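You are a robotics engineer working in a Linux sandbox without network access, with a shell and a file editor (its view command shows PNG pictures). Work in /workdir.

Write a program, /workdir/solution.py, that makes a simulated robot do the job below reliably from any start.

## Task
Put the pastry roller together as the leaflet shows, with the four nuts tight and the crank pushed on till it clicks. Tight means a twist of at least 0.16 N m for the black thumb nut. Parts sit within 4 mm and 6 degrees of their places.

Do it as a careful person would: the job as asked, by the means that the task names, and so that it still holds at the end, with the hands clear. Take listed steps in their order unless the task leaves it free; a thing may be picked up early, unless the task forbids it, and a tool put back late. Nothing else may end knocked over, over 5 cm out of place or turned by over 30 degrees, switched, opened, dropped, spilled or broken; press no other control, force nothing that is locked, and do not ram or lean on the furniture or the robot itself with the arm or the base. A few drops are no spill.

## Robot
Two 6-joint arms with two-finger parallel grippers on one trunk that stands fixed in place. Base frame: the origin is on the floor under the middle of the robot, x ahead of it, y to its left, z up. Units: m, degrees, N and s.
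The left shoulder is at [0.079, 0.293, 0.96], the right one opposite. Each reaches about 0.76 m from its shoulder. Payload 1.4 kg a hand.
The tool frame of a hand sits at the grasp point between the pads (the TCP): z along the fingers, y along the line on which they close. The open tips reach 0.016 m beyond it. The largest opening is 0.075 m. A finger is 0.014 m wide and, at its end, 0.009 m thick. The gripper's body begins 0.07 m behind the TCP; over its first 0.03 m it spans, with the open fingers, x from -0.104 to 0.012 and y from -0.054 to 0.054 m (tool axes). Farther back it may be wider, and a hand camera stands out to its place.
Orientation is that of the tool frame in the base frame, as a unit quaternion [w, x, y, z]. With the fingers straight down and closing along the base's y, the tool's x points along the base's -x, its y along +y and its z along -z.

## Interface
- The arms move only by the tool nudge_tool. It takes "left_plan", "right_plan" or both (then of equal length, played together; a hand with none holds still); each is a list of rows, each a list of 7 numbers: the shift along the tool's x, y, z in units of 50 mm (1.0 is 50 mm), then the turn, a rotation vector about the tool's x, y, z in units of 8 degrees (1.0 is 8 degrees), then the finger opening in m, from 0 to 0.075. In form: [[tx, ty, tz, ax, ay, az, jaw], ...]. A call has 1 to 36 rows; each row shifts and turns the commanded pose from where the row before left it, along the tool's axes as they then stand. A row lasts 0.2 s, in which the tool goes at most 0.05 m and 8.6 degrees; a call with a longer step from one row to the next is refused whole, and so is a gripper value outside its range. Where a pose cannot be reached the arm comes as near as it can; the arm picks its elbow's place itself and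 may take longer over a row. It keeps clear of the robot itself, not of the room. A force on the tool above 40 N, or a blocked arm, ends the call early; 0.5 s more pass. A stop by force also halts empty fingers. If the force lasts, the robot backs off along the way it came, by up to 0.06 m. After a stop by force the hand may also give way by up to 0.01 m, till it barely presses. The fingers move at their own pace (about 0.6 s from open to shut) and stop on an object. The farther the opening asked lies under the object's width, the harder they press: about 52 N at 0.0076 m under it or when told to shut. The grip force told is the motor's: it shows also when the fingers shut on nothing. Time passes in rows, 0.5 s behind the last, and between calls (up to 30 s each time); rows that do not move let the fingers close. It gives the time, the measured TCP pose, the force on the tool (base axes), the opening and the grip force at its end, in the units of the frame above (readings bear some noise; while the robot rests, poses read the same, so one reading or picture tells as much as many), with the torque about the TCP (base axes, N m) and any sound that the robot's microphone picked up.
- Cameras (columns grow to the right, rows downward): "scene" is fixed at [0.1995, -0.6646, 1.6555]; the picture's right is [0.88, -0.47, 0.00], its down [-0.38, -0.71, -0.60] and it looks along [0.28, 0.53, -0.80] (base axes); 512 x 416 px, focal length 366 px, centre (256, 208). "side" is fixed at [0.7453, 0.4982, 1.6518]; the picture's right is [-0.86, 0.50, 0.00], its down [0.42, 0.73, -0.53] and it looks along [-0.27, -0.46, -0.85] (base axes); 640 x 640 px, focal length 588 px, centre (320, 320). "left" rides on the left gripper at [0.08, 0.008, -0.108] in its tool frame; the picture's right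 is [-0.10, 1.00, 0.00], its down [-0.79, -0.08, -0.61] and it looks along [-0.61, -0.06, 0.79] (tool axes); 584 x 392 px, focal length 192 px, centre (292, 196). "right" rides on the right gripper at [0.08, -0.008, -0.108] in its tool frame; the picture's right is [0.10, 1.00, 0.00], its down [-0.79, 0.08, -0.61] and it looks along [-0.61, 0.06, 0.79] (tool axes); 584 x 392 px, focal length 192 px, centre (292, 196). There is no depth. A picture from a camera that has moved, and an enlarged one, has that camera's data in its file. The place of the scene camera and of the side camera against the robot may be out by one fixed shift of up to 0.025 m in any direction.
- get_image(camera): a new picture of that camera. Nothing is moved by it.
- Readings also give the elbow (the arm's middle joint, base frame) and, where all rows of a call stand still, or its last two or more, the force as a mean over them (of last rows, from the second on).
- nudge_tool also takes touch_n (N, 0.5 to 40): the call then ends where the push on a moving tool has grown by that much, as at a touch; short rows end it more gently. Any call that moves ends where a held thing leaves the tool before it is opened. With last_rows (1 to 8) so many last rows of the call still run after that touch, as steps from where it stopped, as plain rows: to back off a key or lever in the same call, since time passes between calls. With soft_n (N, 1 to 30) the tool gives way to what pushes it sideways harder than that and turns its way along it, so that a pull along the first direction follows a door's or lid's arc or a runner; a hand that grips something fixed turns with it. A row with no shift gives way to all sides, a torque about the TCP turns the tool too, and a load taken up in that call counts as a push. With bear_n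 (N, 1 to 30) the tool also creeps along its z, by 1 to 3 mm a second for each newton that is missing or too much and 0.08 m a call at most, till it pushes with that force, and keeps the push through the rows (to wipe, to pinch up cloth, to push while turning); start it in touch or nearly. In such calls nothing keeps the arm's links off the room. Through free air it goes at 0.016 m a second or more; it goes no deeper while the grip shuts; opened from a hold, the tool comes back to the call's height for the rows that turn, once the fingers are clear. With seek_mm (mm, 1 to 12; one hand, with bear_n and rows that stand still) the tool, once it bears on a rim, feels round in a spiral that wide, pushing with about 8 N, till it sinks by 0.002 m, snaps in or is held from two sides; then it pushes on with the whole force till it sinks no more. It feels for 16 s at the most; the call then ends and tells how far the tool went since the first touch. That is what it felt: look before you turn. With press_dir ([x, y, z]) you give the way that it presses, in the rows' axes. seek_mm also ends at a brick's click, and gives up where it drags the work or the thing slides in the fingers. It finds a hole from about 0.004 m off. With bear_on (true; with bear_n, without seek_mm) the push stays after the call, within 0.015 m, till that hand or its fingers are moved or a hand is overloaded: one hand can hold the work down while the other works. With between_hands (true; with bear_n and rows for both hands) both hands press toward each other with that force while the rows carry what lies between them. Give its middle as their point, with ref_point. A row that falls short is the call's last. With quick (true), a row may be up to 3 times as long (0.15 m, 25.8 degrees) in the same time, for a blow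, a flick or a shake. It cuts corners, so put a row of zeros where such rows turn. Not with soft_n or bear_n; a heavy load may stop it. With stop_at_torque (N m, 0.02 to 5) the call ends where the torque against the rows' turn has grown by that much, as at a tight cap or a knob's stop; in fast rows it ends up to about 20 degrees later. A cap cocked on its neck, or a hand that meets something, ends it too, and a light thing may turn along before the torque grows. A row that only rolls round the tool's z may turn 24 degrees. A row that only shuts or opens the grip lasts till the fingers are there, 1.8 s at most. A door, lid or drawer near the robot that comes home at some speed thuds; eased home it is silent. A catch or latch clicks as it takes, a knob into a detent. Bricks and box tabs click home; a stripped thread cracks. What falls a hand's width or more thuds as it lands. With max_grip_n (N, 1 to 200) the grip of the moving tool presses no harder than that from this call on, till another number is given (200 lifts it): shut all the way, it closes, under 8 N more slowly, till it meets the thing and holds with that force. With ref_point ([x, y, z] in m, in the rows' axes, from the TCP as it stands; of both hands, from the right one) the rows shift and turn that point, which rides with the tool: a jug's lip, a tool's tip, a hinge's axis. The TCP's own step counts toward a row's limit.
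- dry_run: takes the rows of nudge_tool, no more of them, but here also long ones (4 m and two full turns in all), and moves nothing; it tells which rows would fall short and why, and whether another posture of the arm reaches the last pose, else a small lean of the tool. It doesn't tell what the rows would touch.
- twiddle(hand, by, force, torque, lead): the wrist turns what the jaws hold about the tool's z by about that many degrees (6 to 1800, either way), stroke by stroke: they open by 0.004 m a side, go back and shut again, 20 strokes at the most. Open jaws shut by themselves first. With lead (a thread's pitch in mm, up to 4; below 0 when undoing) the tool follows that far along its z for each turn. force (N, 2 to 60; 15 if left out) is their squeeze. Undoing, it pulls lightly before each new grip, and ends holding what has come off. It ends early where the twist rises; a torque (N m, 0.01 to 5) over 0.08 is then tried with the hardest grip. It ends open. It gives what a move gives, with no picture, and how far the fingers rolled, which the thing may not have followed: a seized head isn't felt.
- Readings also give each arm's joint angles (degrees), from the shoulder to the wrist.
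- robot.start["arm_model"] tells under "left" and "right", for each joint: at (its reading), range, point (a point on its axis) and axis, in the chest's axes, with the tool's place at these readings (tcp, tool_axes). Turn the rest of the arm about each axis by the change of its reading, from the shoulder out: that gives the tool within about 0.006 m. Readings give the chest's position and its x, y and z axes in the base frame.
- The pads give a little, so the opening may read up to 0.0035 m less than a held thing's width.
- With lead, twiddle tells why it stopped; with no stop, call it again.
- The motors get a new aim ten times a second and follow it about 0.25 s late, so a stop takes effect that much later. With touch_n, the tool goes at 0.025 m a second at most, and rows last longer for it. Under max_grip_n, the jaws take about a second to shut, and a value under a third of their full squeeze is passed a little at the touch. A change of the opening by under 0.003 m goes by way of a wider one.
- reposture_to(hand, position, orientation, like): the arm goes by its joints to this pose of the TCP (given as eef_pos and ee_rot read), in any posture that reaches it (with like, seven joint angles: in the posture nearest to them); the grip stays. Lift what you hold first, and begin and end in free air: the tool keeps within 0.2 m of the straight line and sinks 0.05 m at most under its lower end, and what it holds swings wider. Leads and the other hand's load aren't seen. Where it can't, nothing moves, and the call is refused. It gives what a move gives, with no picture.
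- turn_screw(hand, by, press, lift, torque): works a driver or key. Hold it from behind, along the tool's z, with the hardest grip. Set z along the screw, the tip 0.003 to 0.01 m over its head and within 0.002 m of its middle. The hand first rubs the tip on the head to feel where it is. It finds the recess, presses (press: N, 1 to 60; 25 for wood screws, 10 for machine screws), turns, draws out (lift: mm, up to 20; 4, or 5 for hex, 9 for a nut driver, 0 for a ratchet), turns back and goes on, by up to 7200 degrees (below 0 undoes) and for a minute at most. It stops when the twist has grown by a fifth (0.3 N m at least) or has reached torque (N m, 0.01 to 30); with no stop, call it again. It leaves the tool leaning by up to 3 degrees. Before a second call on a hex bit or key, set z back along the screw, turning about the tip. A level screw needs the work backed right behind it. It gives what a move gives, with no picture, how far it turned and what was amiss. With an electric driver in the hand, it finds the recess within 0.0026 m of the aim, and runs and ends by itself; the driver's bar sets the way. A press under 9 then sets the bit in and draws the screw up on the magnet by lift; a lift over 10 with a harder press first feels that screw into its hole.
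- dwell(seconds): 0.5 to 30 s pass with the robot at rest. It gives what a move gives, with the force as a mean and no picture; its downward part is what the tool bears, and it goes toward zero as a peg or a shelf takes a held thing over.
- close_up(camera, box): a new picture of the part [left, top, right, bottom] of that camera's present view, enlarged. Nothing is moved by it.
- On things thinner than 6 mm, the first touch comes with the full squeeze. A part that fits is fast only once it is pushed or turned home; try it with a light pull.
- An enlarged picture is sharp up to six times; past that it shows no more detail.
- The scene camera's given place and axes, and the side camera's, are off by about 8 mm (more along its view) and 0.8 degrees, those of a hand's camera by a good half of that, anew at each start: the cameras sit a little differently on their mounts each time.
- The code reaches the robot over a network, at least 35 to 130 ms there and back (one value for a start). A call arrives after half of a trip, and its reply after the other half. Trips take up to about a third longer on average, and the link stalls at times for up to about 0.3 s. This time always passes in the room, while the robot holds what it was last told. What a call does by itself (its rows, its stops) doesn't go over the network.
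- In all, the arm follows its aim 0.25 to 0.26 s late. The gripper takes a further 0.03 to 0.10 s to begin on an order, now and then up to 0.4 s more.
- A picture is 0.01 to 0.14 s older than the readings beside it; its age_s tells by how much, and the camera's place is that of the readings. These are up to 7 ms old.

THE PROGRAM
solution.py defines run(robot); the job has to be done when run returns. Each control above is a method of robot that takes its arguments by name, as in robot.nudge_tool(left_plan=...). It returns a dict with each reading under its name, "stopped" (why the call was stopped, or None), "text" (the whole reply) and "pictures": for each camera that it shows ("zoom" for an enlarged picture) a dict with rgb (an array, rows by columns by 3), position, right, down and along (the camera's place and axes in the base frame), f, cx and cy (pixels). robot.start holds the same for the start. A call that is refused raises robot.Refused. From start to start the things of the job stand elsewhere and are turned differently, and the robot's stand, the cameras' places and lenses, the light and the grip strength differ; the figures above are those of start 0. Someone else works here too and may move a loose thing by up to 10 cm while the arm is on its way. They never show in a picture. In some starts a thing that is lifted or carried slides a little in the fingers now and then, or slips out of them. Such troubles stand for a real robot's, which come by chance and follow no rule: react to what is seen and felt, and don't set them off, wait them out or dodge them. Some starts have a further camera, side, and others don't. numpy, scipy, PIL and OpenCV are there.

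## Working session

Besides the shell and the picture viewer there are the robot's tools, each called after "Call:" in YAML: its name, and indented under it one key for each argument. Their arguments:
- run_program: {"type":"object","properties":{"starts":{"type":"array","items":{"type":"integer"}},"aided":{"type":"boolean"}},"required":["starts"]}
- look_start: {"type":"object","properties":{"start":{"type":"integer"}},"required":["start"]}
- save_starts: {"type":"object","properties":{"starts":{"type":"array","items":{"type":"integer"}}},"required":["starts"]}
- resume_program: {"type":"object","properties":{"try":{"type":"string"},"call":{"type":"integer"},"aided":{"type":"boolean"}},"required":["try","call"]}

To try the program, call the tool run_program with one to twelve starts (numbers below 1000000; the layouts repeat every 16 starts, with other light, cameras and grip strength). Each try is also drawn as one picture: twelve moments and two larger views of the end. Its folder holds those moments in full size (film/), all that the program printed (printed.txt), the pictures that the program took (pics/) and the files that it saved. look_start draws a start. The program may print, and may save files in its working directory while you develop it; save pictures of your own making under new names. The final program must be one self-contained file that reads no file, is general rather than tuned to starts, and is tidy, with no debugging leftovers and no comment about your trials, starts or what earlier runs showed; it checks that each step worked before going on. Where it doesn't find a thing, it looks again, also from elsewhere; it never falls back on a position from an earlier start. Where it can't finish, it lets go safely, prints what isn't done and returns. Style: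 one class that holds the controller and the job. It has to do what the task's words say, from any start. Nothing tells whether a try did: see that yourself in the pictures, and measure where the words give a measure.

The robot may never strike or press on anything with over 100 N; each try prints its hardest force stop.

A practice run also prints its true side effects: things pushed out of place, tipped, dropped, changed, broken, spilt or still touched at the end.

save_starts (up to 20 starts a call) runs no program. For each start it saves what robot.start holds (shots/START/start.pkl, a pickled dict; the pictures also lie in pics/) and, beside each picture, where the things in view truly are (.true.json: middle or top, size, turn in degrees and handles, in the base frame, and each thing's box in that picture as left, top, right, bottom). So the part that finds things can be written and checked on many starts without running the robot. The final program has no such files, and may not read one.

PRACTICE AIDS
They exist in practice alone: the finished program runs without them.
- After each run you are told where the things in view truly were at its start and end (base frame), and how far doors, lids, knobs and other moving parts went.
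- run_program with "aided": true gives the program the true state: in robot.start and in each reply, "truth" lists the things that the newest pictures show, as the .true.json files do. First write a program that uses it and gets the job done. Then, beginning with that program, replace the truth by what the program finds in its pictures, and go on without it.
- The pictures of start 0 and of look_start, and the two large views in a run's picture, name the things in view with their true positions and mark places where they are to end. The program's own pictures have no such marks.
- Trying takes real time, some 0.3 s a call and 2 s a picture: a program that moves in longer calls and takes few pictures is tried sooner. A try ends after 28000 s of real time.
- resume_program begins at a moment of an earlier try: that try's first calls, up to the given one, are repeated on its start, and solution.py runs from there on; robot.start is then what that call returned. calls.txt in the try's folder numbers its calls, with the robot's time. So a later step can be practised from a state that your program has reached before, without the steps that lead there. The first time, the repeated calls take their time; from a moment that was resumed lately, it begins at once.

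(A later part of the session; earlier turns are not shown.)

Call:
run_program:
  starts: [83,84,85,86,87,88,89,90,91,92]

```text
start 83: the program ran to its end; ended at 1595 s after 776 calls; force stops 0; side effects: none; picture: runs/047_start83/film.png
truly, at the start (base frame, m): pastry roller base middle [0.352, -0.164, 0.812], turned -93.0 degrees; riser block middle [0.397, 0.264, 0.764], turned 96.0 degrees; riser block middle [0.387, 0.063, 0.764], turned -94.0 degrees; lower bearing middle [0.349, 0.167, 0.754], turned 174.0 degrees; lower bearing middle [0.507, 0.365, 0.75], turned 137.0 degrees; middle bearing middle [0.597, -0.067, 0.76], turned -24.0 degrees; middle bearing middle [0.414, 0.167, 0.764], turned 99.0 degrees; bearing cap middle [0.493, 0.12, 0.754], turned 160.0 degrees; bearing cap middle [0.548, -0.218, 0.75], turned 175.0 degrees; long drive roller middle [0.286, -0.467, 0.767], turned 180.0 degrees; short top roller middle [0.361, -0.458, 0.767], turned 180.0 degrees; feed table middle [0.554, -0.425, 0.789], turned 2.0 degrees; flour pan middle [0.44, -0.405, 0.757], turned -90.0 degrees; black thumb nut middle [0.488, 0.261, 0.753], turned -9.0 degrees; black thumb nut middle [0.266, 0.201, 0.753], turned 145.0 degrees; black thumb nut middle [0.625, 0.1, 0.749], turned 77.0 degrees
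truly, at the end (base frame, m): pastry roller base middle [0.352, -0.164, 0.812], turned -93.0 degrees; riser block middle [0.356, -0.094, 0.776], turned 86.0 degrees; riser block middle [0.348, -0.234, 0.776], turned -94.0 degrees; lower bearing middle [0.348, -0.233, 0.806], turned 87.0 degrees; lower bearing middle [0.356, -0.093, 0.806], turned 87.0 degrees; middle bearing middle [0.347, -0.234, 0.836], turned -94.0 degrees; middle bearing middle [0.356, -0.093, 0.836], turned 87.0 degrees; bearing cap middle [0.357, -0.094, 0.866], turned -93.0 degrees; bearing cap middle [0.347, -0.234, 0.866], turned -95.0 degrees; long drive roller middle [0.352, -0.164, 0.816], turned 177.0 degrees; short top roller middle [0.353, -0.158, 0.856], turned 177.0 degrees; feed table middle [0.276, -0.159, 0.803], turned 87.0 degrees; flour pan middle [0.428, -0.169, 0.769], turned 87.0 degrees; black thumb nut middle [0.384, -0.096, 0.885], turned -85.0 degrees; black thumb nut middle [0.328, -0.092, 0.885], turned -68.0 degrees; black thumb nut middle [0.32, -0.232, 0.885], turned 51.0 degrees
[72] the riser does not sit in the hand as it should

start 84: the program ran to its end; ended at 1731 s after 857 calls; force stops 0; side effects: none; picture: runs/047_start84/film.png
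truly, at the start (base frame, m): pastry roller base middle [0.404, -0.11, 0.812], turned -92.0 degrees; riser block middle [0.497, 0.315, 0.764], turned -85.0 degrees; riser block middle [0.44, 0.125, 0.764], turned -90.0 degrees; lower bearing middle [0.378, 0.027, 0.75], turned 79.0 degrees; lower bearing middle [0.416, 0.245, 0.754], turned -94.0 degrees; middle bearing middle [0.552, 0.245, 0.764], turned -90.0 degrees; middle bearing middle [0.29, 0.424, 0.76], turned -157.0 degrees; bearing cap middle [0.668, 0.08, 0.75], turned 11.0 degrees; bearing cap middle [0.522, 0.179, 0.754], turned -10.0 degrees; long drive roller middle [0.336, -0.417, 0.767], turned 180.0 degrees; short top roller middle [0.411, -0.408, 0.767], turned 180.0 degrees; feed table middle [0.606, -0.049, 0.787], turned -77.0 degrees; flour pan middle [0.543, -0.367, 0.757], turned 43.0 degrees; black thumb nut middle [0.593, 0.393, 0.749], turned -167.0 degrees; black thumb nut middle [0.388, 0.204, 0.753], turned 6.0 degrees; black thumb nut middle [0.392, 0.301, 0.753], turned -128.0 degrees
truly, at the end (base frame, m): pastry roller base middle [0.404, -0.11, 0.812], turned -92.0 degrees; riser block middle [0.406, -0.04, 0.776], turned -92.0 degrees; riser block middle [0.402, -0.18, 0.776], turned -92.0 degrees; lower bearing middle [0.402, -0.18, 0.806], turned 88.0 degrees; lower bearing middle [0.406, -0.041, 0.806], turned -92.0 degrees; middle bearing middle [0.402, -0.18, 0.836], turned -92.0 degrees; middle bearing middle [0.407, -0.04, 0.836], turned -91.0 degrees; bearing cap middle [0.405, -0.04, 0.866], turned 88.0 degrees; bearing cap middle [0.402, -0.18, 0.866], turned -92.0 degrees; long drive roller middle [0.404, -0.111, 0.816], turned 178.0 degrees; short top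 roller middle [0.404, -0.104, 0.856], turned 178.0 degrees; feed table middle [0.327, -0.108, 0.803], turned -92.0 degrees; flour pan middle [0.481, -0.113, 0.769], turned 87.0 degrees; black thumb nut middle [0.434, -0.041, 0.886], turned 56.0 degrees; black thumb nut middle [0.43, -0.181, 0.885], turned 73.0 degrees; black thumb nut middle [0.374, -0.179, 0.885], turned 165.0 degrees

start 85: the program ran to its end; ended at 1767 s after 817 calls; force stops 0; side effects: none; picture: runs/047_start85/film.png
truly, at the start (base frame, m): pastry roller base middle [0.438, -0.162, 0.812], turned -91.0 degrees; riser block middle [0.479, 0.245, 0.764], turned -90.0 degrees; riser block middle [0.682, 0.016, 0.76], turned 171.0 degrees; lower bearing middle [0.611, -0.037, 0.75], turned -144.0 degrees; lower bearing middle [0.44, 0.195, 0.754], turned -90.0 degrees; middle bearing middle [0.377, 0.365, 0.76], turned 6.0 degrees; middle bearing middle [0.48, 0.372, 0.76], turned -72.0 degrees; bearing cap middle [0.43, 0.117, 0.754], turned 126.0 degrees; bearing cap middle [0.526, 0.097, 0.754], turned 108.0 degrees; long drive roller middle [0.346, -0.472, 0.767], turned -177.0 degrees; short top roller middle [0.421, -0.459, 0.767], turned -177.0 degrees; feed table middle [0.582, -0.397, 0.791], turned -87.0 degrees; flour pan middle [0.636, -0.185, 0.753], turned 70.0 degrees; black thumb nut middle [0.62, 0.333, 0.749], turned -75.0 degrees; black thumb nut middle [0.285, -0.045, 0.749], turned 89.0 degrees; black thumb nut middle [0.573, 0.218, 0.753], turned -129.0 degrees
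truly, at the end (base frame, m): pastry roller base middle [0.438, -0.162, 0.812], turned -92.0 degrees; riser block middle [0.436, -0.232, 0.776], turned -91.0 degrees; riser block middle [0.44, -0.092, 0.776], turned 89.0 degrees; lower bearing middle [0.439, -0.092, 0.806], turned -91.0 degrees; lower bearing middle [0.437, -0.231, 0.806], turned -91.0 degrees; middle bearing middle [0.44, -0.092, 0.836], turned -92.0 degrees; middle bearing middle [0.437, -0.232, 0.836], turned 89.0 degrees; bearing cap middle [0.437, -0.232, 0.866], turned 89.0 degrees; bearing cap middle [0.439, -0.092, 0.866], turned 89.0 degrees; long drive roller middle [0.438, -0.163, 0.816], turned 179.0 degrees; short top roller middle [0.439, -0.156, 0.856], turned 178.0 degrees; feed table middle [0.361, -0.159, 0.803], turned 88.0 degrees; flour pan middle [0.515, -0.164, 0.769], turned -92.0 degrees; black thumb nut middle [0.468, -0.092, 0.885], turned -112.0 degrees; black thumb nut middle [0.408, -0.231, 0.885], turned -121.0 degrees; black thumb nut middle [0.412, -0.091, 0.885], turned -174.0 degrees
[238] the middle bearing is not where it was

start 86: the program ran to its end; ended at 1778 s after 813 calls; force stops 0; side effects: none; picture: runs/047_start86/film.png
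truly, at the start (base frame, m): pastry roller base middle [0.439, -0.108, 0.812], turned -86.0 degrees; riser block middle [0.397, 0.407, 0.76], turned -105.0 degrees; riser block middle [0.602, 0.434, 0.76], turned -67.0 degrees; lower bearing middle [0.444, 0.19, 0.754], turned -4.0 degrees; lower bearing middle [0.451, 0.044, 0.75], turned -117.0 degrees; middle bearing middle [0.707, 0.125, 0.76], turned 3.0 degrees; middle bearing middle [0.514, 0.236, 0.764], turned -98.0 degrees; bearing cap middle [0.524, 0.124, 0.754], turned 177.0 degrees; bearing cap middle [0.627, 0.006, 0.75], turned 13.0 degrees; long drive roller middle [0.386, -0.417, 0.767], turned 180.0 degrees; short top roller middle [0.461, -0.408, 0.767], turned 180.0 degrees; feed table middle [0.609, -0.334, 0.791], turned 178.0 degrees; flour pan middle [0.634, -0.202, 0.753], turned 54.0 degrees; black thumb nut middle [0.568, 0.289, 0.753], turned 9.0 degrees; black thumb nut middle [0.646, 0.172, 0.753], turned 150.0 degrees; black thumb nut middle [0.589, 0.184, 0.753], turned 68.0 degrees
truly, at the end (base frame, m): pastry roller base middle [0.439, -0.108, 0.812], turned -86.0 degrees; riser block middle [0.444, -0.177, 0.776], turned -86.0 degrees; riser block middle [0.433, -0.037, 0.776], turned -86.0 degrees; lower bearing middle [0.433, -0.037, 0.806], turned 94.0 degrees; lower bearing middle [0.444, -0.177, 0.806], turned -86.0 degrees; middle bearing middle [0.433, -0.037, 0.836], turned 94.0 degrees; middle bearing middle [0.444, -0.177, 0.836], turned -86.0 degrees; bearing cap middle [0.444, -0.178, 0.866], turned -86.0 degrees; bearing cap middle [0.434, -0.038, 0.866], turned 93.0 degrees; long drive roller middle [0.439, -0.108, 0.816], turned -176.0 degrees; short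 top roller middle [0.438, -0.1, 0.856], turned -176.0 degrees; feed table middle [0.362, -0.114, 0.803], turned -86.0 degrees; flour pan middle [0.515, -0.101, 0.769], turned 94.0 degrees; black thumb nut middle [0.416, -0.18, 0.885], turned -76.0 degrees; black thumb nut middle [0.406, -0.04, 0.885], turned -155.0 degrees; black thumb nut middle [0.462, -0.036, 0.885], turned 152.0 degrees
[734] the pan does not sit at its place

start 87: the program ran to its end; ended at 1594 s after 742 calls; force stops 0; side effects: none; picture: runs/047_start87/film.png
truly, at the start (base frame, m): pastry roller base middle [0.333, -0.149, 0.812], turned -83.0 degrees; riser block middle [0.435, 0.037, 0.76], turned -162.0 degrees; riser block middle [0.506, -0.11, 0.76], turned 179.0 degrees; lower bearing middle [0.353, 0.158, 0.754], turned 14.0 degrees; lower bearing middle [0.315, 0.299, 0.754], turned -128.0 degrees; middle bearing middle [0.536, 0.344, 0.76], turned 174.0 degrees; middle bearing middle [0.451, 0.154, 0.764], turned -151.0 degrees; bearing cap middle [0.271, 0.015, 0.75], turned -135.0 degrees; bearing cap middle [0.516, -0.002, 0.75], turned -72.0 degrees; long drive roller middle [0.236, -0.417, 0.767], turned 180.0 degrees; short top roller middle [0.311, -0.408, 0.767], turned 180.0 degrees; feed table middle [0.536, -0.225, 0.787], turned 128.0 degrees; flour pan middle [0.39, -0.355, 0.757], turned -90.0 degrees; black thumb nut middle [0.345, 0.417, 0.749], turned 177.0 degrees; black thumb nut middle [0.363, 0.02, 0.749], turned 154.0 degrees; black thumb nut middle [0.456, 0.253, 0.753], turned 69.0 degrees
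truly, at the end (base frame, m): pastry roller base middle [0.333, -0.149, 0.812], turned -83.0 degrees; riser block middle [0.324, -0.079, 0.776], turned 97.0 degrees; riser block middle [0.341, -0.219, 0.776], turned 97.0 degrees; lower bearing middle [0.341, -0.218, 0.806], turned -83.0 degrees; lower bearing middle [0.324, -0.079, 0.806], turned -83.0 degrees; middle bearing middle [0.324, -0.079, 0.836], turned 97.0 degrees; middle bearing middle [0.341, -0.218, 0.836], turned -83.0 degrees; bearing cap middle [0.325, -0.079, 0.866], turned -84.0 degrees; bearing cap middle [0.341, -0.218, 0.866], turned -83.0 degrees; long drive roller middle [0.333, -0.151, 0.816], turned -173.0 degrees; short top roller middle [0.333, -0.14, 0.856], turned -173.0 degrees; feed table middle [0.256, -0.157, 0.803], turned -83.0 degrees; flour pan middle [0.41, -0.141, 0.769], turned 97.0 degrees; black thumb nut middle [0.297, -0.083, 0.885], turned -167.0 degrees; black thumb nut middle [0.369, -0.215, 0.885], turned -100.0 degrees; black thumb nut middle [0.352, -0.076, 0.885], turned 78.0 degrees

start 88: the program ran to its end; ended at 2527 s after 1266 calls; force stops 0; side effects: none; picture: runs/047_start88/film.png
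truly, at the start (base frame, m): pastry roller base middle [0.367, -0.261, 0.812], turned 88.0 degrees; riser block middle [0.302, 0.17, 0.764], turned -110.0 degrees; riser block middle [0.357, -0.014, 0.764], turned 66.0 degrees; lower bearing middle [0.39, 0.035, 0.754], turned -90.0 degrees; lower bearing middle [0.448, -0.115, 0.75], turned -77.0 degrees; middle bearing middle [0.594, 0.099, 0.76], turned 160.0 degrees; middle bearing middle [0.612, -0.004, 0.76], turned 166.0 degrees; bearing cap middle [0.501, 0.121, 0.754], turned 31.0 degrees; bearing cap middle [0.41, 0.271, 0.75], turned 81.0 degrees; long drive roller middle [0.286, -0.567, 0.767], turned 180.0 degrees; short top roller middle [0.361, -0.558, 0.767], turned 180.0 degrees; feed table middle [0.491, -0.518, 0.791], turned 21.0 degrees; flour pan middle [0.601, -0.323, 0.753], turned 96.0 degrees; black thumb nut middle [0.271, 0.272, 0.749], turned 170.0 degrees; black thumb nut middle [0.361, 0.103, 0.753], turned 180.0 degrees; black thumb nut middle [0.257, 0.061, 0.753], turned -10.0 degrees
truly, at the end (base frame, m): pastry roller base middle [0.366, -0.261, 0.812], turned 88.0 degrees; riser block middle [0.363, -0.331, 0.776], turned -92.0 degrees; riser block middle [0.37, -0.191, 0.776], turned 88.0 degrees; lower bearing middle [0.363, -0.33, 0.806], turned -92.0 degrees; lower bearing middle [0.37, -0.191, 0.806], turned -92.0 degrees; middle bearing middle [0.365, -0.33, 0.836], turned 88.0 degrees; middle bearing middle [0.37, -0.191, 0.836], turned 89.0 degrees; bearing cap middle [0.37, -0.191, 0.866], turned 89.0 degrees; bearing cap middle [0.364, -0.331, 0.866], turned -92.0 degrees; long drive roller middle [0.367, -0.257, 0.816], turned -2.0 degrees; short top roller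 middle [0.367, -0.266, 0.856], turned -3.0 degrees; feed table middle [0.444, -0.265, 0.803], turned 88.0 degrees; flour pan middle [0.291, -0.259, 0.769], turned 88.0 degrees; black thumb nut middle [0.392, -0.332, 0.885], turned 83.0 degrees; black thumb nut middle [0.397, -0.192, 0.885], turned 1.0 degrees; black thumb nut middle [0.336, -0.33, 0.885], turned 18.0 degrees
[483] the fingers did not close on the nut
[638] the nut does not catch the thread
[846] the crank cannot be brought to its place
[914] the crank cannot be brought to its place
[981] the crank cannot be brought to its place
[1049] the crank cannot be brought to its place
[1057] the fingers did not close on the crank
[1132] the crank cannot be brought to its place
[1199] the crank cannot be brought to its place
Stopped because the crank cannot be brought to its place. Not done: crank

start 89: the program ran to its end; ended at 1847 s after 782 calls; force stops 0; side effects: none; picture: runs/047_start89/film.png
truly, at the start (base frame, m): pastry roller base middle [0.363, -0.249, 0.812], turned 93.0 degrees; riser block middle [0.309, 0.235, 0.764], turned 89.0 degrees; riser block middle [0.361, 0.025, 0.764], turned 134.0 degrees; lower bearing middle [0.34, 0.085, 0.754], turned -90.0 degrees; lower bearing middle [0.286, 0.15, 0.754], turned 117.0 degrees; middle bearing middle [0.362, -0.075, 0.76], turned -137.0 degrees; middle bearing middle [0.229, 0.321, 0.76], turned 156.0 degrees; bearing cap middle [0.472, 0.087, 0.754], turned -25.0 degrees; bearing cap middle [0.554, -0.115, 0.75], turned 179.0 degrees; long drive roller middle [0.236, -0.517, 0.767], turned 180.0 degrees; short top roller middle [0.311, -0.508, 0.767], turned 180.0 degrees; feed table middle [0.44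, -0.422, 0.791], turned -11.0 degrees; flour pan middle [0.544, -0.307, 0.753], turned 78.0 degrees; black thumb nut middle [0.274, 0.005, 0.753], turned -102.0 degrees; black thumb nut middle [0.196, -0.198, 0.749], turned -149.0 degrees; black thumb nut middle [0.461, 0.21, 0.753], turned -135.0 degrees
truly, at the end (base frame, m): pastry roller base middle [0.363, -0.249, 0.812], turned 93.0 degrees; riser block middle [0.367, -0.318, 0.776], turned 93.0 degrees; riser block middle [0.359, -0.179, 0.776], turned 94.0 degrees; lower bearing middle [0.358, -0.179, 0.806], turned -86.0 degrees; lower bearing middle [0.366, -0.319, 0.806], turned 93.0 degrees; middle bearing middle [0.359, -0.179, 0.836], turned 92.0 degrees; middle bearing middle [0.367, -0.318, 0.836], turned 94.0 degrees; bearing cap middle [0.367, -0.318, 0.866], turned -86.0 degrees; bearing cap middle [0.359, -0.179, 0.866], turned -88.0 degrees; long drive roller middle [0.362, -0.245, 0.816], turned 3.0 degrees; short top roller middle [0.363, -0.254, 0.856], turned 3.0 degrees; feed table middle [0.44, -0.422, 0.791], turned -11.0 degrees; flour pan middle [0.544, -0.307, 0.753], turned 78.0 degrees; black thumb nut middle [0.331, -0.181, 0.885], turned -45.0 degrees; black thumb nut middle [0.192, -0.204, 0.754], turned -168.0 degrees; black thumb nut middle [0.339, -0.32, 0.885], turned 30.0 degrees
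[228] the middle bearing is not where it was
[545] the nut does not catch the thread
[641] the fingers did not get to the nut
[645] the arm did not get to where it had to go
[672] the fingers did not get to the nut
[689] no grasp for the nut is within reach
[708] no grasp for the nut is within reach
[724] no grasp for the nut is within reach
[755] the fingers did not close on the nut
Stopped because no grasp for the nut is within reach. Not done: nut, pan, feed table, crank

start 90: the program ran to its end; ended at 4639 s after 2106 calls; force stops 0; side effects: none; picture: runs/047_start90/film.png
truly, at the start (base frame, m): pastry roller base middle [0.51, -0.082, 0.812], turned -105.0 degrees; riser block middle [0.267, 0.033, 0.76], turned -161.0 degrees; riser block middle [0.39, 0.175, 0.764], turned -90.0 degrees; lower bearing middle [0.515, 0.225, 0.754], turned 68.0 degrees; lower bearing middle [0.376, 0.337, 0.754], turned -104.0 degrees; middle bearing middle [0.433, 0.083, 0.76], turned -76.0 degrees; middle bearing middle [0.496, 0.318, 0.764], turned -176.0 degrees; bearing cap middle [0.502, 0.175, 0.754], turned -90.0 degrees; bearing cap middle [0.576, 0.081, 0.75], turned 77.0 degrees; long drive roller middle [0.286, -0.367, 0.767], turned 180.0 degrees; short top roller middle [0.361, -0.358, 0.767], turned 180.0 degrees; feed table middle [0.582, -0.268, 0.789], turned 14.0 degrees; flour pan middle [0.44, -0.305, 0.757], turned -90.0 degrees; black thumb nut middle [0.237, 0.432, 0.749], turned 2.0 degrees; black thumb nut middle [0.296, 0.331, 0.753], turned -135.0 degrees; black thumb nut middle [0.298, -0.048, 0.749], turned -128.0 degrees
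truly, at the end (base frame, m): pastry roller base middle [0.51, -0.081, 0.812], turned -105.0 degrees; riser block middle [0.492, -0.149, 0.776], turned 75.0 degrees; riser block middle [0.528, -0.013, 0.776], turned -105.0 degrees; lower bearing middle [0.528, -0.014, 0.806], turned 75.0 degrees; lower bearing middle [0.492, -0.148, 0.806], turned -105.0 degrees; middle bearing middle [0.492, -0.149, 0.836], turned -105.0 degrees; middle bearing middle [0.527, -0.013, 0.836], turned -105.0 degrees; bearing cap middle [0.492, -0.149, 0.866], turned 75.0 degrees; bearing cap middle [0.527, -0.014, 0.866], turned -105.0 degrees; long drive roller middle [0.51, -0.082, 0.816], turned -15.0 degrees; short top roller middle [0.511, -0.073, 0.856], turned -15.0 degrees; feed table middle [0.435, -0.061, 0.803], turned 75.0 degrees; flour pan middle [0.584, -0.101, 0.769], turned 76.0 degrees; black thumb nut middle [0.555, -0.021, 0.885], turned -95.0 degrees; black thumb nut middle [0.465, -0.142, 0.885], turned -83.0 degrees; black thumb nut middle [0.519, -0.156, 0.885], turned 53.0 degrees
[71] the riser does not sit in the hand as it should
[319] the arm did not get to where it had to go
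[440] the arm did not get to where it had to go
[767] the nut is not tight
[938] the base is not where it was
[958] the base is not where it was
[977] the base is not where it was
[996] the base is not where it was
[1179] the arm did not get to where it had to go
[1194] the arm did not get to where it had to go
[1207] the arm did not get to where it had to go
[1229] the arm did not get to where it had to go
[1332] the base is not where it was
[1341] the crank is not on the base
[1478] the crank is not where it was
[1615] the crank is not where it was
[1734] the crank is not where it was
[1854] the crank is not where it was
[1979] the crank is not where it was
Stopped because the crank is not where it was. Not done: crank

start 91: the program ran to its end; ended at 2954 s after 1247 calls; force stops 0; side effects: none; picture: runs/047_start91/film.png
truly, at the start (base frame, m): pastry roller base middle [0.419, 0.081, 0.812], turned -82.0 degrees; riser block middle [0.418, 0.595, 0.76], turned 83.0 degrees; riser block middle [0.57, 0.368, 0.764], turned 52.0 degrees; lower bearing middle [0.598, 0.611, 0.75], turned -124.0 degrees; lower bearing middle [0.438, 0.424, 0.754], turned -93.0 degrees; middle bearing middle [0.644, 0.231, 0.76], turned -64.0 degrees; middle bearing middle [0.552, 0.505, 0.764], turned -90.0 degrees; bearing cap middle [0.673, 0.358, 0.75], turned 130.0 degrees; bearing cap middle [0.633, 0.131, 0.75], turned 39.0 degrees; long drive roller middle [0.336, -0.217, 0.767], turned 180.0 degrees; short top roller middle [0.411, -0.208, 0.767], turned 180.0 degrees; feed table middle [0.621, 0.009, 0.787], turned 116.0 degrees; flour pan middle [0.491, -0.174, 0.757], turned 105.0 degrees; black thumb nut middle [0.416, 0.479,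 0.753], turned 109.0 degrees; black thumb nut middle [0.473, 0.504, 0.753], turned 125.0 degrees; black thumb nut middle [0.355, 0.458, 0.753], turned -8.0 degrees
truly, at the end (base frame, m): pastry roller base middle [0.419, 0.081, 0.812], turned -82.0 degrees; riser block middle [0.409, 0.151, 0.776], turned 97.0 degrees; riser block middle [0.427, 0.011, 0.776], turned 97.0 degrees; lower bearing middle [0.409, 0.151, 0.806], turned -83.0 degrees; lower bearing middle [0.427, 0.012, 0.806], turned -83.0 degrees; middle bearing middle [0.409, 0.151, 0.836], turned -83.0 degrees; middle bearing middle [0.427, 0.012, 0.836], turned -83.0 degrees; bearing cap middle [0.41, 0.151, 0.866], turned 97.0 degrees; bearing cap middle [0.427, 0.012, 0.866], turned 97.0 degrees; long drive roller middle [0.418, 0.082, 0.816], turned 7.0 degrees; short top roller middle [0.417, 0.089, 0.856], turned -173.0 degrees; feed table middle [0.341, 0.072, 0.803], turned 97.0 degrees; flour pan middle [0.494, 0.091, 0.769], turned 98.0 degrees; black thumb nut middle [0.4, 0.008, 0.885], turned 83.0 degrees; black thumb nut middle [0.456, 0.015, 0.885], turned 43.0 degrees; black thumb nut middle [0.437, 0.154, 0.885], turned -74.0 degrees
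[66] the riser is not where it was
[675] the arm did not get to where it had to go
[775] the crank is not on the base
[839] the crank is not on the base
[909] the crank is not on the base
[973] the crank is not on the base
[1037] the crank is not on the base
[1101] the crank is not on the base
[1173] the crank is not on the base
Stopped because the crank is not on the base. Not done: crank

start 92: the program ran to its end; ended at 1896 s after 867 calls; force stops 0; side effects: none; picture: runs/047_start92/film.png
truly, at the start (base frame, m): pastry roller base middle [0.314, -0.067, 0.812], turned 80.0 degrees; riser block middle [0.341, 0.169, 0.764], turned 53.0 degrees; riser block middle [0.235, 0.353, 0.764], turned -105.0 degrees; lower bearing middle [0.34, 0.235, 0.754], turned -90.0 degrees; lower bearing middle [0.206, 0.097, 0.75], turned -121.0 degrees; middle bearing middle [0.246, 0.163, 0.764], turned 73.0 degrees; middle bearing middle [0.308, 0.493, 0.76], turned -109.0 degrees; bearing cap middle [0.454, 0.384, 0.754], turned -89.0 degrees; bearing cap middle [0.541, -0.02, 0.75], turned 15.0 degrees; long drive roller middle [0.236, -0.367, 0.767], turned 180.0 degrees; short top roller middle [0.311, -0.358, 0.767], turned 180.0 degrees; feed table middle [0.508, -0.275, 0.789], turned 3.0 degrees; flour pan middle [0.39, -0.305, 0.757], turned -90.0 degrees; black thumb nut middle [0.435, 0.337, 0.753], turned -102.0 degrees; black thumb nut middle [0.282, 0.292, 0.753], turned -168.0 degrees; black thumb nut middle [0.224, 0.423, 0.749], turned 77.0 degrees
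truly, at the end (base frame, m): pastry roller base middle [0.314, -0.067, 0.812], turned 80.0 degrees; riser block middle [0.326, 0.001, 0.776], turned 80.0 degrees; riser block middle [0.302, -0.137, 0.776], turned -100.0 degrees; lower bearing middle [0.326, 0.001, 0.806], turned -100.0 degrees; lower bearing middle [0.302, -0.137, 0.806], turned 80.0 degrees; middle bearing middle [0.326, 0.001, 0.836], turned 81.0 degrees; middle bearing middle [0.302, -0.137, 0.836], turned -100.0 degrees; bearing cap middle [0.326, 0.002, 0.866], turned -98.0 degrees; bearing cap middle [0.302, -0.137, 0.866], turned 80.0 degrees; long drive roller middle [0.315, -0.068, 0.816], turned -10.0 degrees; short top roller middle [0.313, -0.073, 0.856], turned -10.0 degrees; feed table middle [0.39, -0.08, 0.803], turned 79.0 degrees; flour pan middle [0.238, -0.054, 0.769], turned -99.0 degrees; black thumb nut middle [0.274, -0.131, 0.887], turned -75.0 degrees; black thumb nut middle [0.298, 0.007, 0.885], turned -132.0 degrees; black thumb nut middle [0.329, -0.141, 0.885], turned 135.0 degrees
[156] the arm did not get to where it had to go
[237] the middle bearing is not on the base
[252] the middle bearing does not sit in the hand as it should
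[296] the fingers did not close on the middle bearing
[671] the fingers did not get to the nut
```

```bash
cd /workdir; sort -k2 -n /tmp/mem.log | tail -2; for r in 84 92; do echo == $r; grep -E "STEP|stroke|SEATED nut|SETB" runs/047_start$r/log.txt | awk '/STEP 10/{f=1} /STEP 14/{f=0} f' | sed -E 's/  +/ /g; s/\[ /[/g' | cut -c1-130; done
```

```text
19:39:22 2808 1178 13.57
19:38:52 2840 1146 16.37
== 84
[342 531] STEP 10 nut
[391 621] SEATED nut [-0.5 0.5 7.5 0. 0.6 0. ] merits [0.55 0.67]
[399 643] stroke 70 (70, False) T [0.23, -0.34, 0.02] F [1.2, -1.3, -0.4] gap 26.0
[404 661] stroke 70 (70, False) T [0.06, 0.03, 0.05] F [3.1, 0.0, 1.0] gap 26.0
[408 678] stroke 70 (70, False) T [-0.07, 0.32, 0.04] F [3.2, 0.5, 1.1] gap 26.1
[413 697] stroke 70 (70, False) T [0.02, 0.27, 0.05] F [0.3, -0.7, 1.1] gap 26.3
[417 715] stroke 70 (70, False) T [0.1, 0.1, 0.05] F [2.0, -0.7, 0.0] gap 26.1
[422 733] stroke 70 (70, False) T [0.1, 0.03, 0.01] F [2.1, 0.1, 0.9] gap 26.3
[426 752] stroke 70 (70, False) T [0.08, 0.18, 0.03] F [0.6, -0.9, -0.5] gap 26.5
[431 771] stroke 70 (70, False) T [0.05, 0.19, 0.06] F [2.6, 0.0, 0.6] gap 26.4
[437 791] stroke 70 (70, False) T [0.05, 0.17, 0.02] F [3.1, 0.8, 0.3] gap 26.5
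[446 810] stroke 70 (35, True) T [-0.09, -0.11, 0.43] F [-0.8, 0.8, 0.7] gap 26.6
[449 813] SEATED nut [0.5 -0. 0.9 -0.1 -0.4 -0. ] merits [0.61 0.6 ]
[449 813] STEP 11 nut
[499 878] SEATED nut [0.4 0. 7.3 0.2 1.1 -0. ] merits [0.35 0.74]
[507 905] stroke 70 (70, False) T [0.17, 0.03, 0.05] F [1.2, 0.3, -1.2] gap 26.4
[511 922] stroke 70 (70, False) T [0.1, 0.18, 0.0] F [2.0, 0.0, 0.8] gap 26.3
[516 942] stroke 70 (70, False) T [0.23, -0.17, 0.06] F [0.1, -1.2, 0.3] gap 26.3
[521 960] stroke 70 (70, False) T [-0.02, 0.34, 0.05] F [3.3, -1.3, 0.8] gap 25.8
[526 979] stroke 70 (70, False) T [0.05, 0.15, 0.05] F [2.6, 0.5, -0.4] gap 25.9
[531 997] stroke 70 (70, False) T [0.04, 0.16, 0.08] F [2.3, -1.2, -0.4] gap 26.1
[536 1015] stroke 70 (70, False) T [0.2, -0.3, 0.06] F [0.6, 0.1, -0.5] gap 26.2
[541 1033] stroke 70 (70, False) T [0.08, -0.14, 0.04] F [0.2, -0.3, -0.9] gap 26.3
[547 1055] stroke 70 (70, False) T [0.05, 0.08, 0.08] F [1.4, -0.2, -1.0] gap 26.5
[556 1078] stroke 70 (65, True) T [0.16, -0.1, 0.41] F [0.4, -0.3, -0.1] gap 26.7
[559 1080] SEATED nut [-0.2 -0.8 1.3 -0. -0.5 -0. ] merits [0.58 0.59]
[559 1080] STEP 12 nut
[596 1138] SEATED nut [-1.2 -0.4 7.8 -0. 0.8 -0. ] merits [0.24 0.67]
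[605 1167] stroke 70 (70, False) T [0.04, -0.05, 0.04] F [2.1, -0.1, -1.2] gap 26.2
[610 1185] stroke 70 (70, False) T [0.1, -0.02, 0.05] F [0.6, 0.2, -1.4] gap 26.3
[614 1203] stroke 70 (70, False) T [-0.01, -0.02, 0.02] F [0.0, -0.1, 0.0] gap 26.7
[620 1222] stroke 70 (70, False) T [0.04, 0.07, 0.02] F [-0.4, -0.8, -0.7] gap 26.7
[624 1239] stroke 70 (70, False) T [-0.04, 0.2, 0.03] F [3.1, 1.9, 0.8] gap 26.6
[629 1258] stroke 70 (70, False) T [0.09, 0.03, 0.04] F [-0.7, -1.9, 0.3] gap 27.0
[634 1276] stroke 70 (70, False) T [0.16, -0.11, 0.06] F [2.9, 0.3, 0.1] gap 26.1
[639 1294] stroke 70 (70, False) T [0.34, -0.29, 0.07] F [-2.7, -2.5, -3.4] gap 26.1
[646 1316] stroke 70 (68, True) T [-0.49, 0.66, 0.47] F [4.4, 2.5, 3.3] gap 25.8
[649 1318] SEATED nut [-0.6 0.2 1.8 -0.4 -0.1 -0. ] merits [0.59 0.59]
[649 1318] STEP 13 nut
[714 1414] SEATED nut [-0.6 -0.4 7.2 -0. 0.8 -0. ] merits [0.25 0.76]
[723 1437] stroke 70 (70, False) T [0.13, 0.06, 0.0] F [-1.1, 1.6, -3.7] gap 26.3
[728 1455] stroke 70 (70, False) T [0.24, 0.18, 0.05] F [3.1, -2.8, 0.5] gap 26.2
[733 1473] stroke 70 (70, False) T [0.16, 0.2, 0.02] F [1.3, 0.1, -2.5] gap 26.8
[739 1492] stroke 70 (70, False) T [-0.08, -0.05, 0.07] F [1.3, 0.1, -1.7] gap 26.5
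[744 1511] stroke 70 (70, False) T [0.19, 0.25, 0.02] F [3.7, -2.8, 0.8] gap 26.6
[748 1528] stroke 70 (70, False) T [-0.17, -0.27, 0.04] F [2.4, -2.1, -0.3] gap 25.9
[753 1547] stroke 70 (70, False) T [0.36, 0.34, 0.05] F [2.0, -1.4, -0.8] gap 26.3
[758 1565] stroke 70 (70, False) T [0.27, 0.09, 0.04] F [1.8, -1.2, -2.2] gap 25.9
[762 1582] stroke 70 (70, False) T [0.15, 0.15, 0.08] F [1.6, 0.9, -2.6] gap 26.4
[771 1603] stroke 70 (48, True) T [-0.01, -0.22, 0.42] F [-2.4, 1.8, -1.9] gap 26.4
[774 1606] SEATED nut [-1.7 0. 0.9 -0.3 0.9 -0. ] merits [0.59 0.6 ]
== 92
[421 747] STEP 10 nut
[444 785] SEATED nut [-1.4 1.1 3.4 -0.7 0.5 0. ] merits [0.48 0.55]
[451 807] stroke 70 (70, False) T [0.24, 0.44, 0.01] F [2.0, -2.6, 1.5] gap 26.2
[456 826] stroke 70 (70, False) T [-0.27, 0.01, 0.05] F [0.5, -1.3, 1.5] gap 26.2
[460 844] stroke 70 (70, False) T [0.0, 0.11, 0.05] F [0.5, -2.2, 0.6] gap 26.4
[465 862] stroke 70 (70, False) T [0.25, 0.22, 0.08] F [1.7, -2.7, 1.1] gap 26.5
[469 880] stroke 70 (70, False) T [0.16, 0.09, 0.05] F [0.4, -1.8, 0.6] gap 26.6
[473 898] stroke 70 (70, False) T [0.05, 0.12, 0.04] F [-0.1, -0.8, -0.5] gap 26.5
[478 917] stroke 70 (70, False) T [0.08, 0.08, 0.02] F [0.7, -1.6, -0.1] gap 26.3
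[483 936] stroke 70 (70, False) T [0.36, 0.41, 0.01] F [2.3, -2.6, 0.8] gap 26.0
[487 954] stroke 70 (70, False) T [-0.2, -0.01, 0.04] F [0.6, -1.0, -0.6] gap 25.7
[494 972] stroke 70 (36, True) T [-0.05, 0.0, 0.79] F [-1.6, 1.4, -0.2] gap 25.9
[497 974] SEATED nut [0.5 0.5 0.7 0.4 -0.3 -0. ] merits [0.63 0.59]
[497 974] STEP 11 nut
[520 1011] SEATED nut [-0.3 0.9 4.6 0.1 -0.3 -0. ] merits [0.53 0.64]
[528 1034] stroke 70 (70, False) T [0.01, 0.02, 0.06] F [0.2, -1.8, -0.4] gap 25.8
[532 1052] stroke 70 (70, False) T [0.08, 0.05, 0.05] F [0.1, -0.7, 0.0] gap 26.1
[536 1070] stroke 70 (70, False) T [0.37, 0.31, 0.07] F [1.2, -3.2, 0.8] gap 25.9
[540 1088] stroke 70 (70, False) T [0.36, 0.39, 0.05] F [2.7, -4.3, 1.0] gap 26.1
[545 1106] stroke 70 (70, False) T [0.07, 0.14, 0.07] F [2.0, -2.7, 0.3] gap 26.3
[551 1126] stroke 70 (70, False) T [0.33, 0.32, 0.05] F [2.3, -3.3, 0.9] gap 26.8
[555 1144] stroke 70 (70, False) T [-0.04, 0.15, 0.06] F [1.5, -2.3, 0.3] gap 26.6
[559 1162] stroke 70 (70, False) T [0.42, 0.6, 0.04] F [2.9, -5.0, 1.5] gap 26.5
[563 1180] stroke 70 (70, False) T [0.26, 0.28, 0.0] F [1.8, -2.6, 1.0] gap 26.3
[570 1199] stroke 70 (32, True) T [0.36, 0.06, 0.38] F [-0.2, -1.3, 1.5] gap 26.2
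[573 1201] SEATED nut [0.3 0.1 0.3 0.2 0.2 0. ] merits [0.54 0.5 ]
[573 1201] STEP 12 nut
[602 1245] SEATED nut [-0.5 1.8 5.1 -0.1 -0.1 -0. ] merits [0.56 0.63]
[612 1270] stroke 70 (70, False) T [0.18, 0.2, 0.06] F [1.2, -0.5, -1.1] gap 26.3
[618 1290] stroke 70 (70, False) T [-0.09, -0.19, 0.06] F [-1.5, 2.1, -4.0] gap 25.7
[622 1309] stroke 70 (70, False) T [0.53, 0.22, 0.05] F [-1.3, 0.5, -0.5] gap 25.8
[626 1327] stroke 70 (70, False) T [-0.19, -0.04, 0.05] F [-1.3, 2.3, 1.0] gap 25.8
[631 1347] stroke 70 (70, False) T [0.13, 0.09, 0.03] F [-1.0, 1.0, -0.2] gap 26.4
[636 1366] stroke 70 (70, False) T [-0.22, -0.1, 0.03] F [-1.8, 1.4, 0.3] gap 26.5
[642 1385] stroke 70 (70, False) T [0.03, -0.05, 0.04] F [-2.0, 2.7, -3.6] gap 26.3
[660 1417] stroke 70 (45, True) T [0.43, -0.1, 0.48] F [-0.8, -1.8, 0.6] gap 26.2
[663 1420] SEATED nut [1.2 0.7 1.3 0.1 -0.6 -0. ] merits [0.58 0.57]
[663 1420] STEP 13 nut
[671 1437] SETBACK the fingers did not get to the nut
[671 1437] STEP 13 nut
[711 1521] SEATED nut [-1.4 -0.8 3.6 0.2 -0.2 0. ] merits [0.52 0.55]
[718 1542] stroke 70 (70, False) T [0.11, 0.1, 0.03] F [1.9, -0.6, 0.2] gap 25.8
[722 1560] stroke 70 (70, False) T [0.32, -0.4, 0.0] F [-0.4, 0.7, -0.5] gap 26.0
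[727 1579] stroke 70 (70, False) T [0.36, -0.27, 0.02] F [0.3, 0.6, -1.7] gap 26.6
[731 1597] stroke 70 (70, False) T [0.02, 0.11, 0.07] F [2.8, 1.3, 0.6] gap 26.6
[735 1615] stroke 70 (70, False) T [0.06, 0.04, 0.05] F [2.7, 1.2, -0.3] gap 26.5
[739 1633] stroke 70 (70, False) T [0.1, -0.1, 0.05] F [0.4, 0.6, 0.0] gap 26.5
[743 1651] stroke 70 (70, False) T [0.22, 0.02, 0.05] F [1.5, 0.0, 0.4] gap 25.9
[748 1670] stroke 70 (70, False) T [0.39, -0.35, -0.02] F [0.6, -2.1, 0.6] gap 26.1
[752 1688] stroke 70 (70, False) T [0.37, -0.45, 0.01] F [0.1, -1.2, 0.1] gap 26.3
[760 1707] stroke 70 (34, True) T [0.07, 0.02, 0.37] F [-0.7, -0.7, 0.6] gap 26.3
[763 1710] SEATED nut [-0.3 0.9 1.3 -0.2 1. 0. ] merits [0.59 0.6 ]
```

View /workdir/runs/047_start92/film.png

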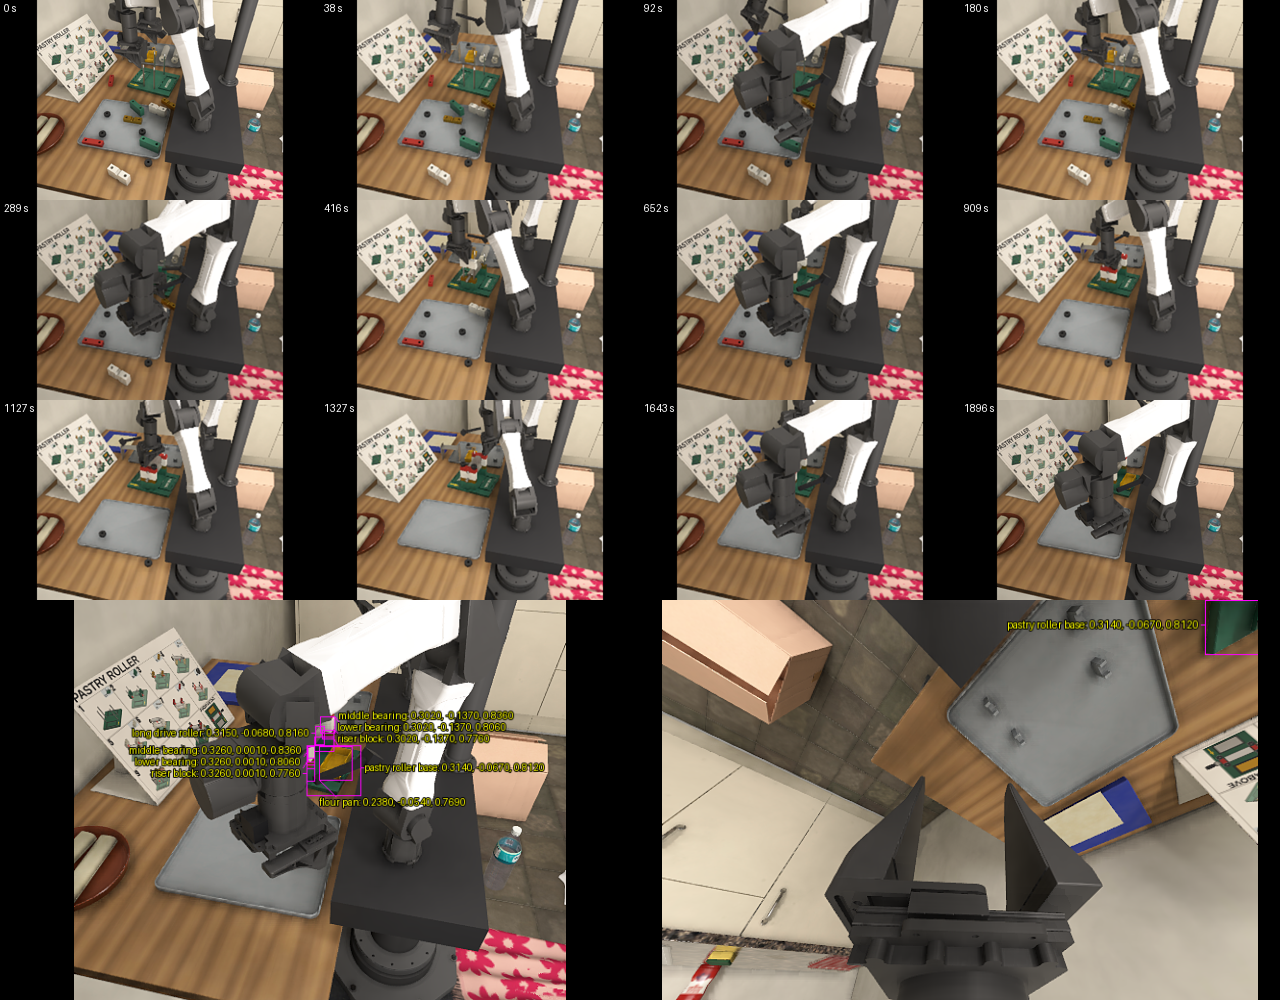

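```bash
cd /workdir; ls runs/047_start92 | grep -v -E "^o0|pkl"; sed -n 640,662p runs/047_start92/calls.txt | cut -c1-260; awk '$1>=641 && $1<=661' runs/047_start92/joints.txt | awk '{printf "%s r%s n%s aim",$1,$3,$5; for(i=18;i<=23;i++) printf " %.1f",$i; printf "  q-aim"; for(i=24;i<=29;i++) printf " %.1f",$i-$(i-6); print ""}'; dev/L 047_start92 636 663
```

```text
calls.txt
film
film.png
joints.txt
log.txt
pics
printed.txt
shots.txt
solution.py
640 1376.2 s nudge_tool
641 1377.7 s nudge_tool
642 1385.2 s nudge_tool
643 1386.4 s nudge_tool
644 1394.5 s nudge_tool
645 1395.4 s nudge_tool
646 1396.8 s nudge_tool
647 1400.8 s nudge_tool
648 1402.0 s nudge_tool
649 1403.3 s nudge_tool
650 1404.5 s nudge_tool
651 1405.8 s nudge_tool
652 1407.1 s nudge_tool
653 1408.3 s nudge_tool
654 1409.6 s nudge_tool
655 1410.9 s nudge_tool
656 1412.2 s nudge_tool
657 1413.4 s nudge_tool
658 1414.7 s nudge_tool
659 1415.9 s nudge_tool
660 1417.2 s nudge_tool
661 1418.4 s nudge_tool
662 1419.7 s nudge_tool
641 r1 n3 aim -62.9 50.0 52.5 78.1 -7.0 -113.4  q-aim -0.1 0.4 -3.0 3.0 -0.3 -0.5
642 r1 n34 aim -66.0 48.1 53.2 74.1 11.7 90.7  q-aim -0.2 1.7 -2.7 2.3 -0.1 -0.9
643 r1 n2 aim -66.0 48.1 53.2 74.1 11.7 90.7  q-aim -0.3 1.7 -3.5 3.0 -0.1 -0.7
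644 r1 n36 aim -62.8 48.2 54.0 77.4 -7.6 -113.5  q-aim -0.2 1.0 -2.0 2.5 -0.4 -0.1
645 r1 n1 aim -62.9 50.6 52.2 77.8 -7.3 -113.8  q-aim -0.2 -0.7 -1.1 1.9 -0.4 -0.1
646 r1 n3 aim -62.9 50.6 52.2 77.8 -7.3 -113.8  q-aim -0.2 -0.4 -1.5 2.4 -0.2 -0.2
647 r0 n34 aim -64.1 51.1 49.1 67.5 -2.2 -22.1  q-aim 0.0 0.0 0.0 0.0 0.0 0.0
648 r1 n3 aim -64.3 51.1 49.1 67.2 -1.5 -19.1  q-aim 0.1 0.0 0.0 0.2 -0.2 -0.5
649 r1 n3 aim -64.3 51.1 49.1 67.0 -1.0 -16.2  q-aim 0.1 0.1 -0.1 0.3 -0.3 -0.9
650 r1 n3 aim -64.4 51.1 49.1 66.9 -0.6 -13.3  q-aim 0.1 0.1 -0.1 0.3 -0.2 -0.8
651 r1 n3 aim -64.5 51.1 49.1 66.8 -0.1 -10.4  q-aim 0.1 0.2 -0.2 0.4 -0.2 -0.9
652 r1 n3 aim -64.6 51.1 49.1 66.7 0.4 -7.5  q-aim 0.1 0.1 0.0 0.2 -0.2 -0.8
653 r1 n3 aim -64.7 51.1 49.1 66.7 0.9 -4.7  q-aim 0.1 0.2 -0.3 0.4 -0.2 -0.8
654 r1 n3 aim -64.7 51.1 49.1 66.6 1.4 -1.8  q-aim 0.1 0.4 -0.7 0.7 -0.2 -0.6
655 r1 n3 aim -64.8 51.1 49.1 66.6 1.9 1.1  q-aim 0.1 0.3 -0.5 0.6 -0.2 -1.0
656 r1 n3 aim -64.9 51.1 49.1 66.6 2.4 4.0  q-aim 0.1 0.1 -0.2 0.3 -0.2 -0.8
657 r1 n3 aim -65.0 51.1 49.1 66.6 2.9 6.8  q-aim 0.1 0.1 -0.1 0.3 -0.4 -1.3
658 r1 n3 aim -65.1 51.1 49.1 67.0 3.4 9.7  q-aim 0.1 0.1 -0.1 0.0 -0.4 -1.5
659 r1 n3 aim -65.2 51.1 49.1 67.1 3.9 12.6  q-aim 0.1 0.1 -0.1 0.0 -0.6 -2.3
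660 r1 n3 aim -65.2 51.1 49.1 67.2 4.3 15.5  q-aim 0.0 0.1 -0.2 0.0 -0.7 -3.5
661 r1 n2 aim -65.2 51.1 49.1 67.2 4.3 15.5  q-aim -0.2 0.1 -0.3 0.3 -0.2 -0.7
[636 1366] stroke 70 (70, False) T [-0.22, -0.1, 0.03] F [-1.8, 1.4, 0.3] gap 26.5
[640 1376] settle 2 [-3.4 -0.8 -5.1 0.6 -0.6 0.1] -> [1.4 0.6 1.1 -0.4 0.2 0.1]
[641 1378] shut 26.3
[642 1385] stroke 70 (70, False) T [0.03, -0.05, 0.04] F [-2.0, 2.7, -3.6] gap 26.3
[645 1395] settle 1 [-2.3 2.7 0.8 -0.2 -0.3 0.3] -> [1. -0.3 1.8 0.1 0.1 0.1]
[646 1397] shut 26.6
[647 1401] STOPPED nudge_tool stopped in row 17 (left hand): the torque grew by the amount asked; the commanded pose is now the measured one
[660 1417] stroke 70 (45, True) T [0.43, -0.1, 0.48] F [-0.8, -1.8, 0.6] gap 26.2
[663 1420] base left pic 663 score 0.45 share 0.37 innov [-0.6 -1.2 -0.7 0.3 -0.2 0.2] -> [314.33 -62.18 739.42 81.14] 
[663 1420] SEATED nut [1.2 0.7 1.3 0.1 -0.6 -0. ] merits [0.58 0.57]
[663 1420] DUMP 13
[663 1420] STEP 13 nut
```

```bash
cd /workdir; awk '$1>=640 && $1<=648' runs/047_start84/joints.txt | awk '{printf "%s r%s n%s aim",$1,$3,$5; for(i=18;i<=23;i++) printf " %.1f",$i; printf "  q-aim"; for(i=24;i<=29;i++) printf " %.1f",$i-$(i-6); print ""}'; dev/L 047_start84 636 650; for r in runs/04[4-7]_start*; do echo $r $(awk '/STEP 1[0-3] /{if(n)printf "%d(%s) ",n,t; n=0} /stroke/{gsub(/[(,]/,"",$5); n+=3*$5; t=$10} END{printf "%d",n}' $r/log.txt); done
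```

```text
640 r1 n2 aim 31.2 45.5 58.6 77.5 7.8 91.9  q-aim 0.0 0.9 -0.1 0.3 -0.3 -0.4
641 r1 n35 aim 34.7 44.9 59.0 82.2 -10.3 -112.2  q-aim 0.0 0.7 -0.4 0.4 -0.1 -0.1
642 r1 n1 aim 34.7 46.7 59.4 81.8 -10.9 -112.2  q-aim -0.1 -0.7 -0.2 0.4 0.3 -0.1
643 r1 n3 aim 34.7 46.7 59.4 81.8 -10.9 -112.2  q-aim 0.0 -0.7 0.1 0.2 0.3 -0.2
644 r0 n34 aim 31.3 46.0 59.6 74.8 7.8 80.3  q-aim 0.0 0.0 0.0 0.0 0.0 0.0
645 r1 n3 aim 31.3 46.0 59.6 75.4 8.1 83.5  q-aim 0.0 -0.2 0.2 -0.5 -0.2 -1.7
646 r1 n3 aim 31.3 46.0 59.6 75.9 8.2 86.5  q-aim 0.1 -0.3 0.3 -0.8 0.0 -2.9
647 r1 n2 aim 31.3 46.0 59.6 75.9 8.2 86.5  q-aim 0.1 -0.3 0.2 -0.4 -0.1 -0.4
648 r1 n3 aim 31.3 47.5 48.8 85.5 8.2 86.5  q-aim 0.0 -0.4 -0.0 0.3 -0.1 -0.2
[637 1285] settle 1 [-2.8 0. -0.2 0. -0.6 -0.2] -> [1.4 -1.5 -0.4 0.3 0.4 -0.2]
[638 1287] shut 26.2
[639 1294] stroke 70 (70, False) T [0.34, -0.29, 0.07] F [-2.7, -2.5, -3.4] gap 26.1
[642 1304] settle 1 [0.6 -0.9 -3.9 0.3 0.4 -0.1] -> [1.2 0.4 1.9 -0.1 -0. 0.1]
[643 1305] shut 25.8
[644 1314] STOPPED nudge_tool stopped in row 33 (right hand): the torque grew by the amount asked; the commanded pose is now the measured one
[646 1316] stroke 70 (68, True) T [-0.49, 0.66, 0.47] F [4.4, 2.5, 3.3] gap 25.8
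[649 1318] base right pic 649 score 0.48 share 0.65 innov [-1.4 0.4 0.2 0.3 0.3 0.1] -> [411.86 -118.92 738.21 -92.56] 
[649 1318] SEATED nut [-0.6 0.2 1.8 -0.4 -0.1 -0. ] merits [0.59 0.59]
[649 1318] DUMP 13
[649 1318] STEP 13 nut
runs/044_start48 0
runs/044_start50 0
runs/044_start56 0
runs/044_start57 0
runs/044_start61 0
runs/044_start79 0
runs/045_start48 2001(0.43]) 2070(0.47]) 2016(0.42]) 2034
runs/045_start79 1977(0.47]) 1992(0.53]) 1977(0.45]) 2010
runs/046_start58 1272(0.5]) 1992(0.54]) 0
runs/046_start59 2079(0.53]) 1998(0.49]) 1050(0.3]) 789(0.37]) 2025
runs/046_start64 1998(0.54]) 2064(0.43]) 2019(0.51]) 2025
runs/046_start66 1989(0.55]) 2004(0.42]) 2076(0.53]) 2004
runs/046_start72 1995(0.55]) 1974(0.4]) 6(0.45]) 2157(0.54]) 2043
runs/046_start73 1989(0.52]) 1974(0.37]) 0
runs/046_start77 1995(0.52]) 2004(0.39]) 1992(0.68]) 2046
runs/047_start83 1995(0.53]) 2118(0.51]) 2061(0.6]) 2022
runs/047_start84 1995(0.43]) 2085(0.41]) 1884(0.47]) 2034
runs/047_start85 1986(0.44]) 1992(0.55]) 2091(0.45]) 2067
runs/047_start86 1989(0.53]) 2109(0.52]) 2067(0.43]) 2034
runs/047_start87 1977(0.65]) 2142(0.4]) 2034(0.43]) 1989
runs/047_start88 1986(0.54]) 1989(0.44]) 1989(0.41]) 2121
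runs/047_start89 1986(0.37]) 1977(0.43]) 2010(0.51]) 0
runs/047_start90 1992(0.46]) 2124(0.43]) 204(0.85]) 1956(0.38]) 2208
runs/047_start91 1935(0.55]) 1995(0.55]) 2088(0.62]) 1992
runs/047_start92 1998(0.79]) 1986(0.38]) 1605(0.48]) 1992
```

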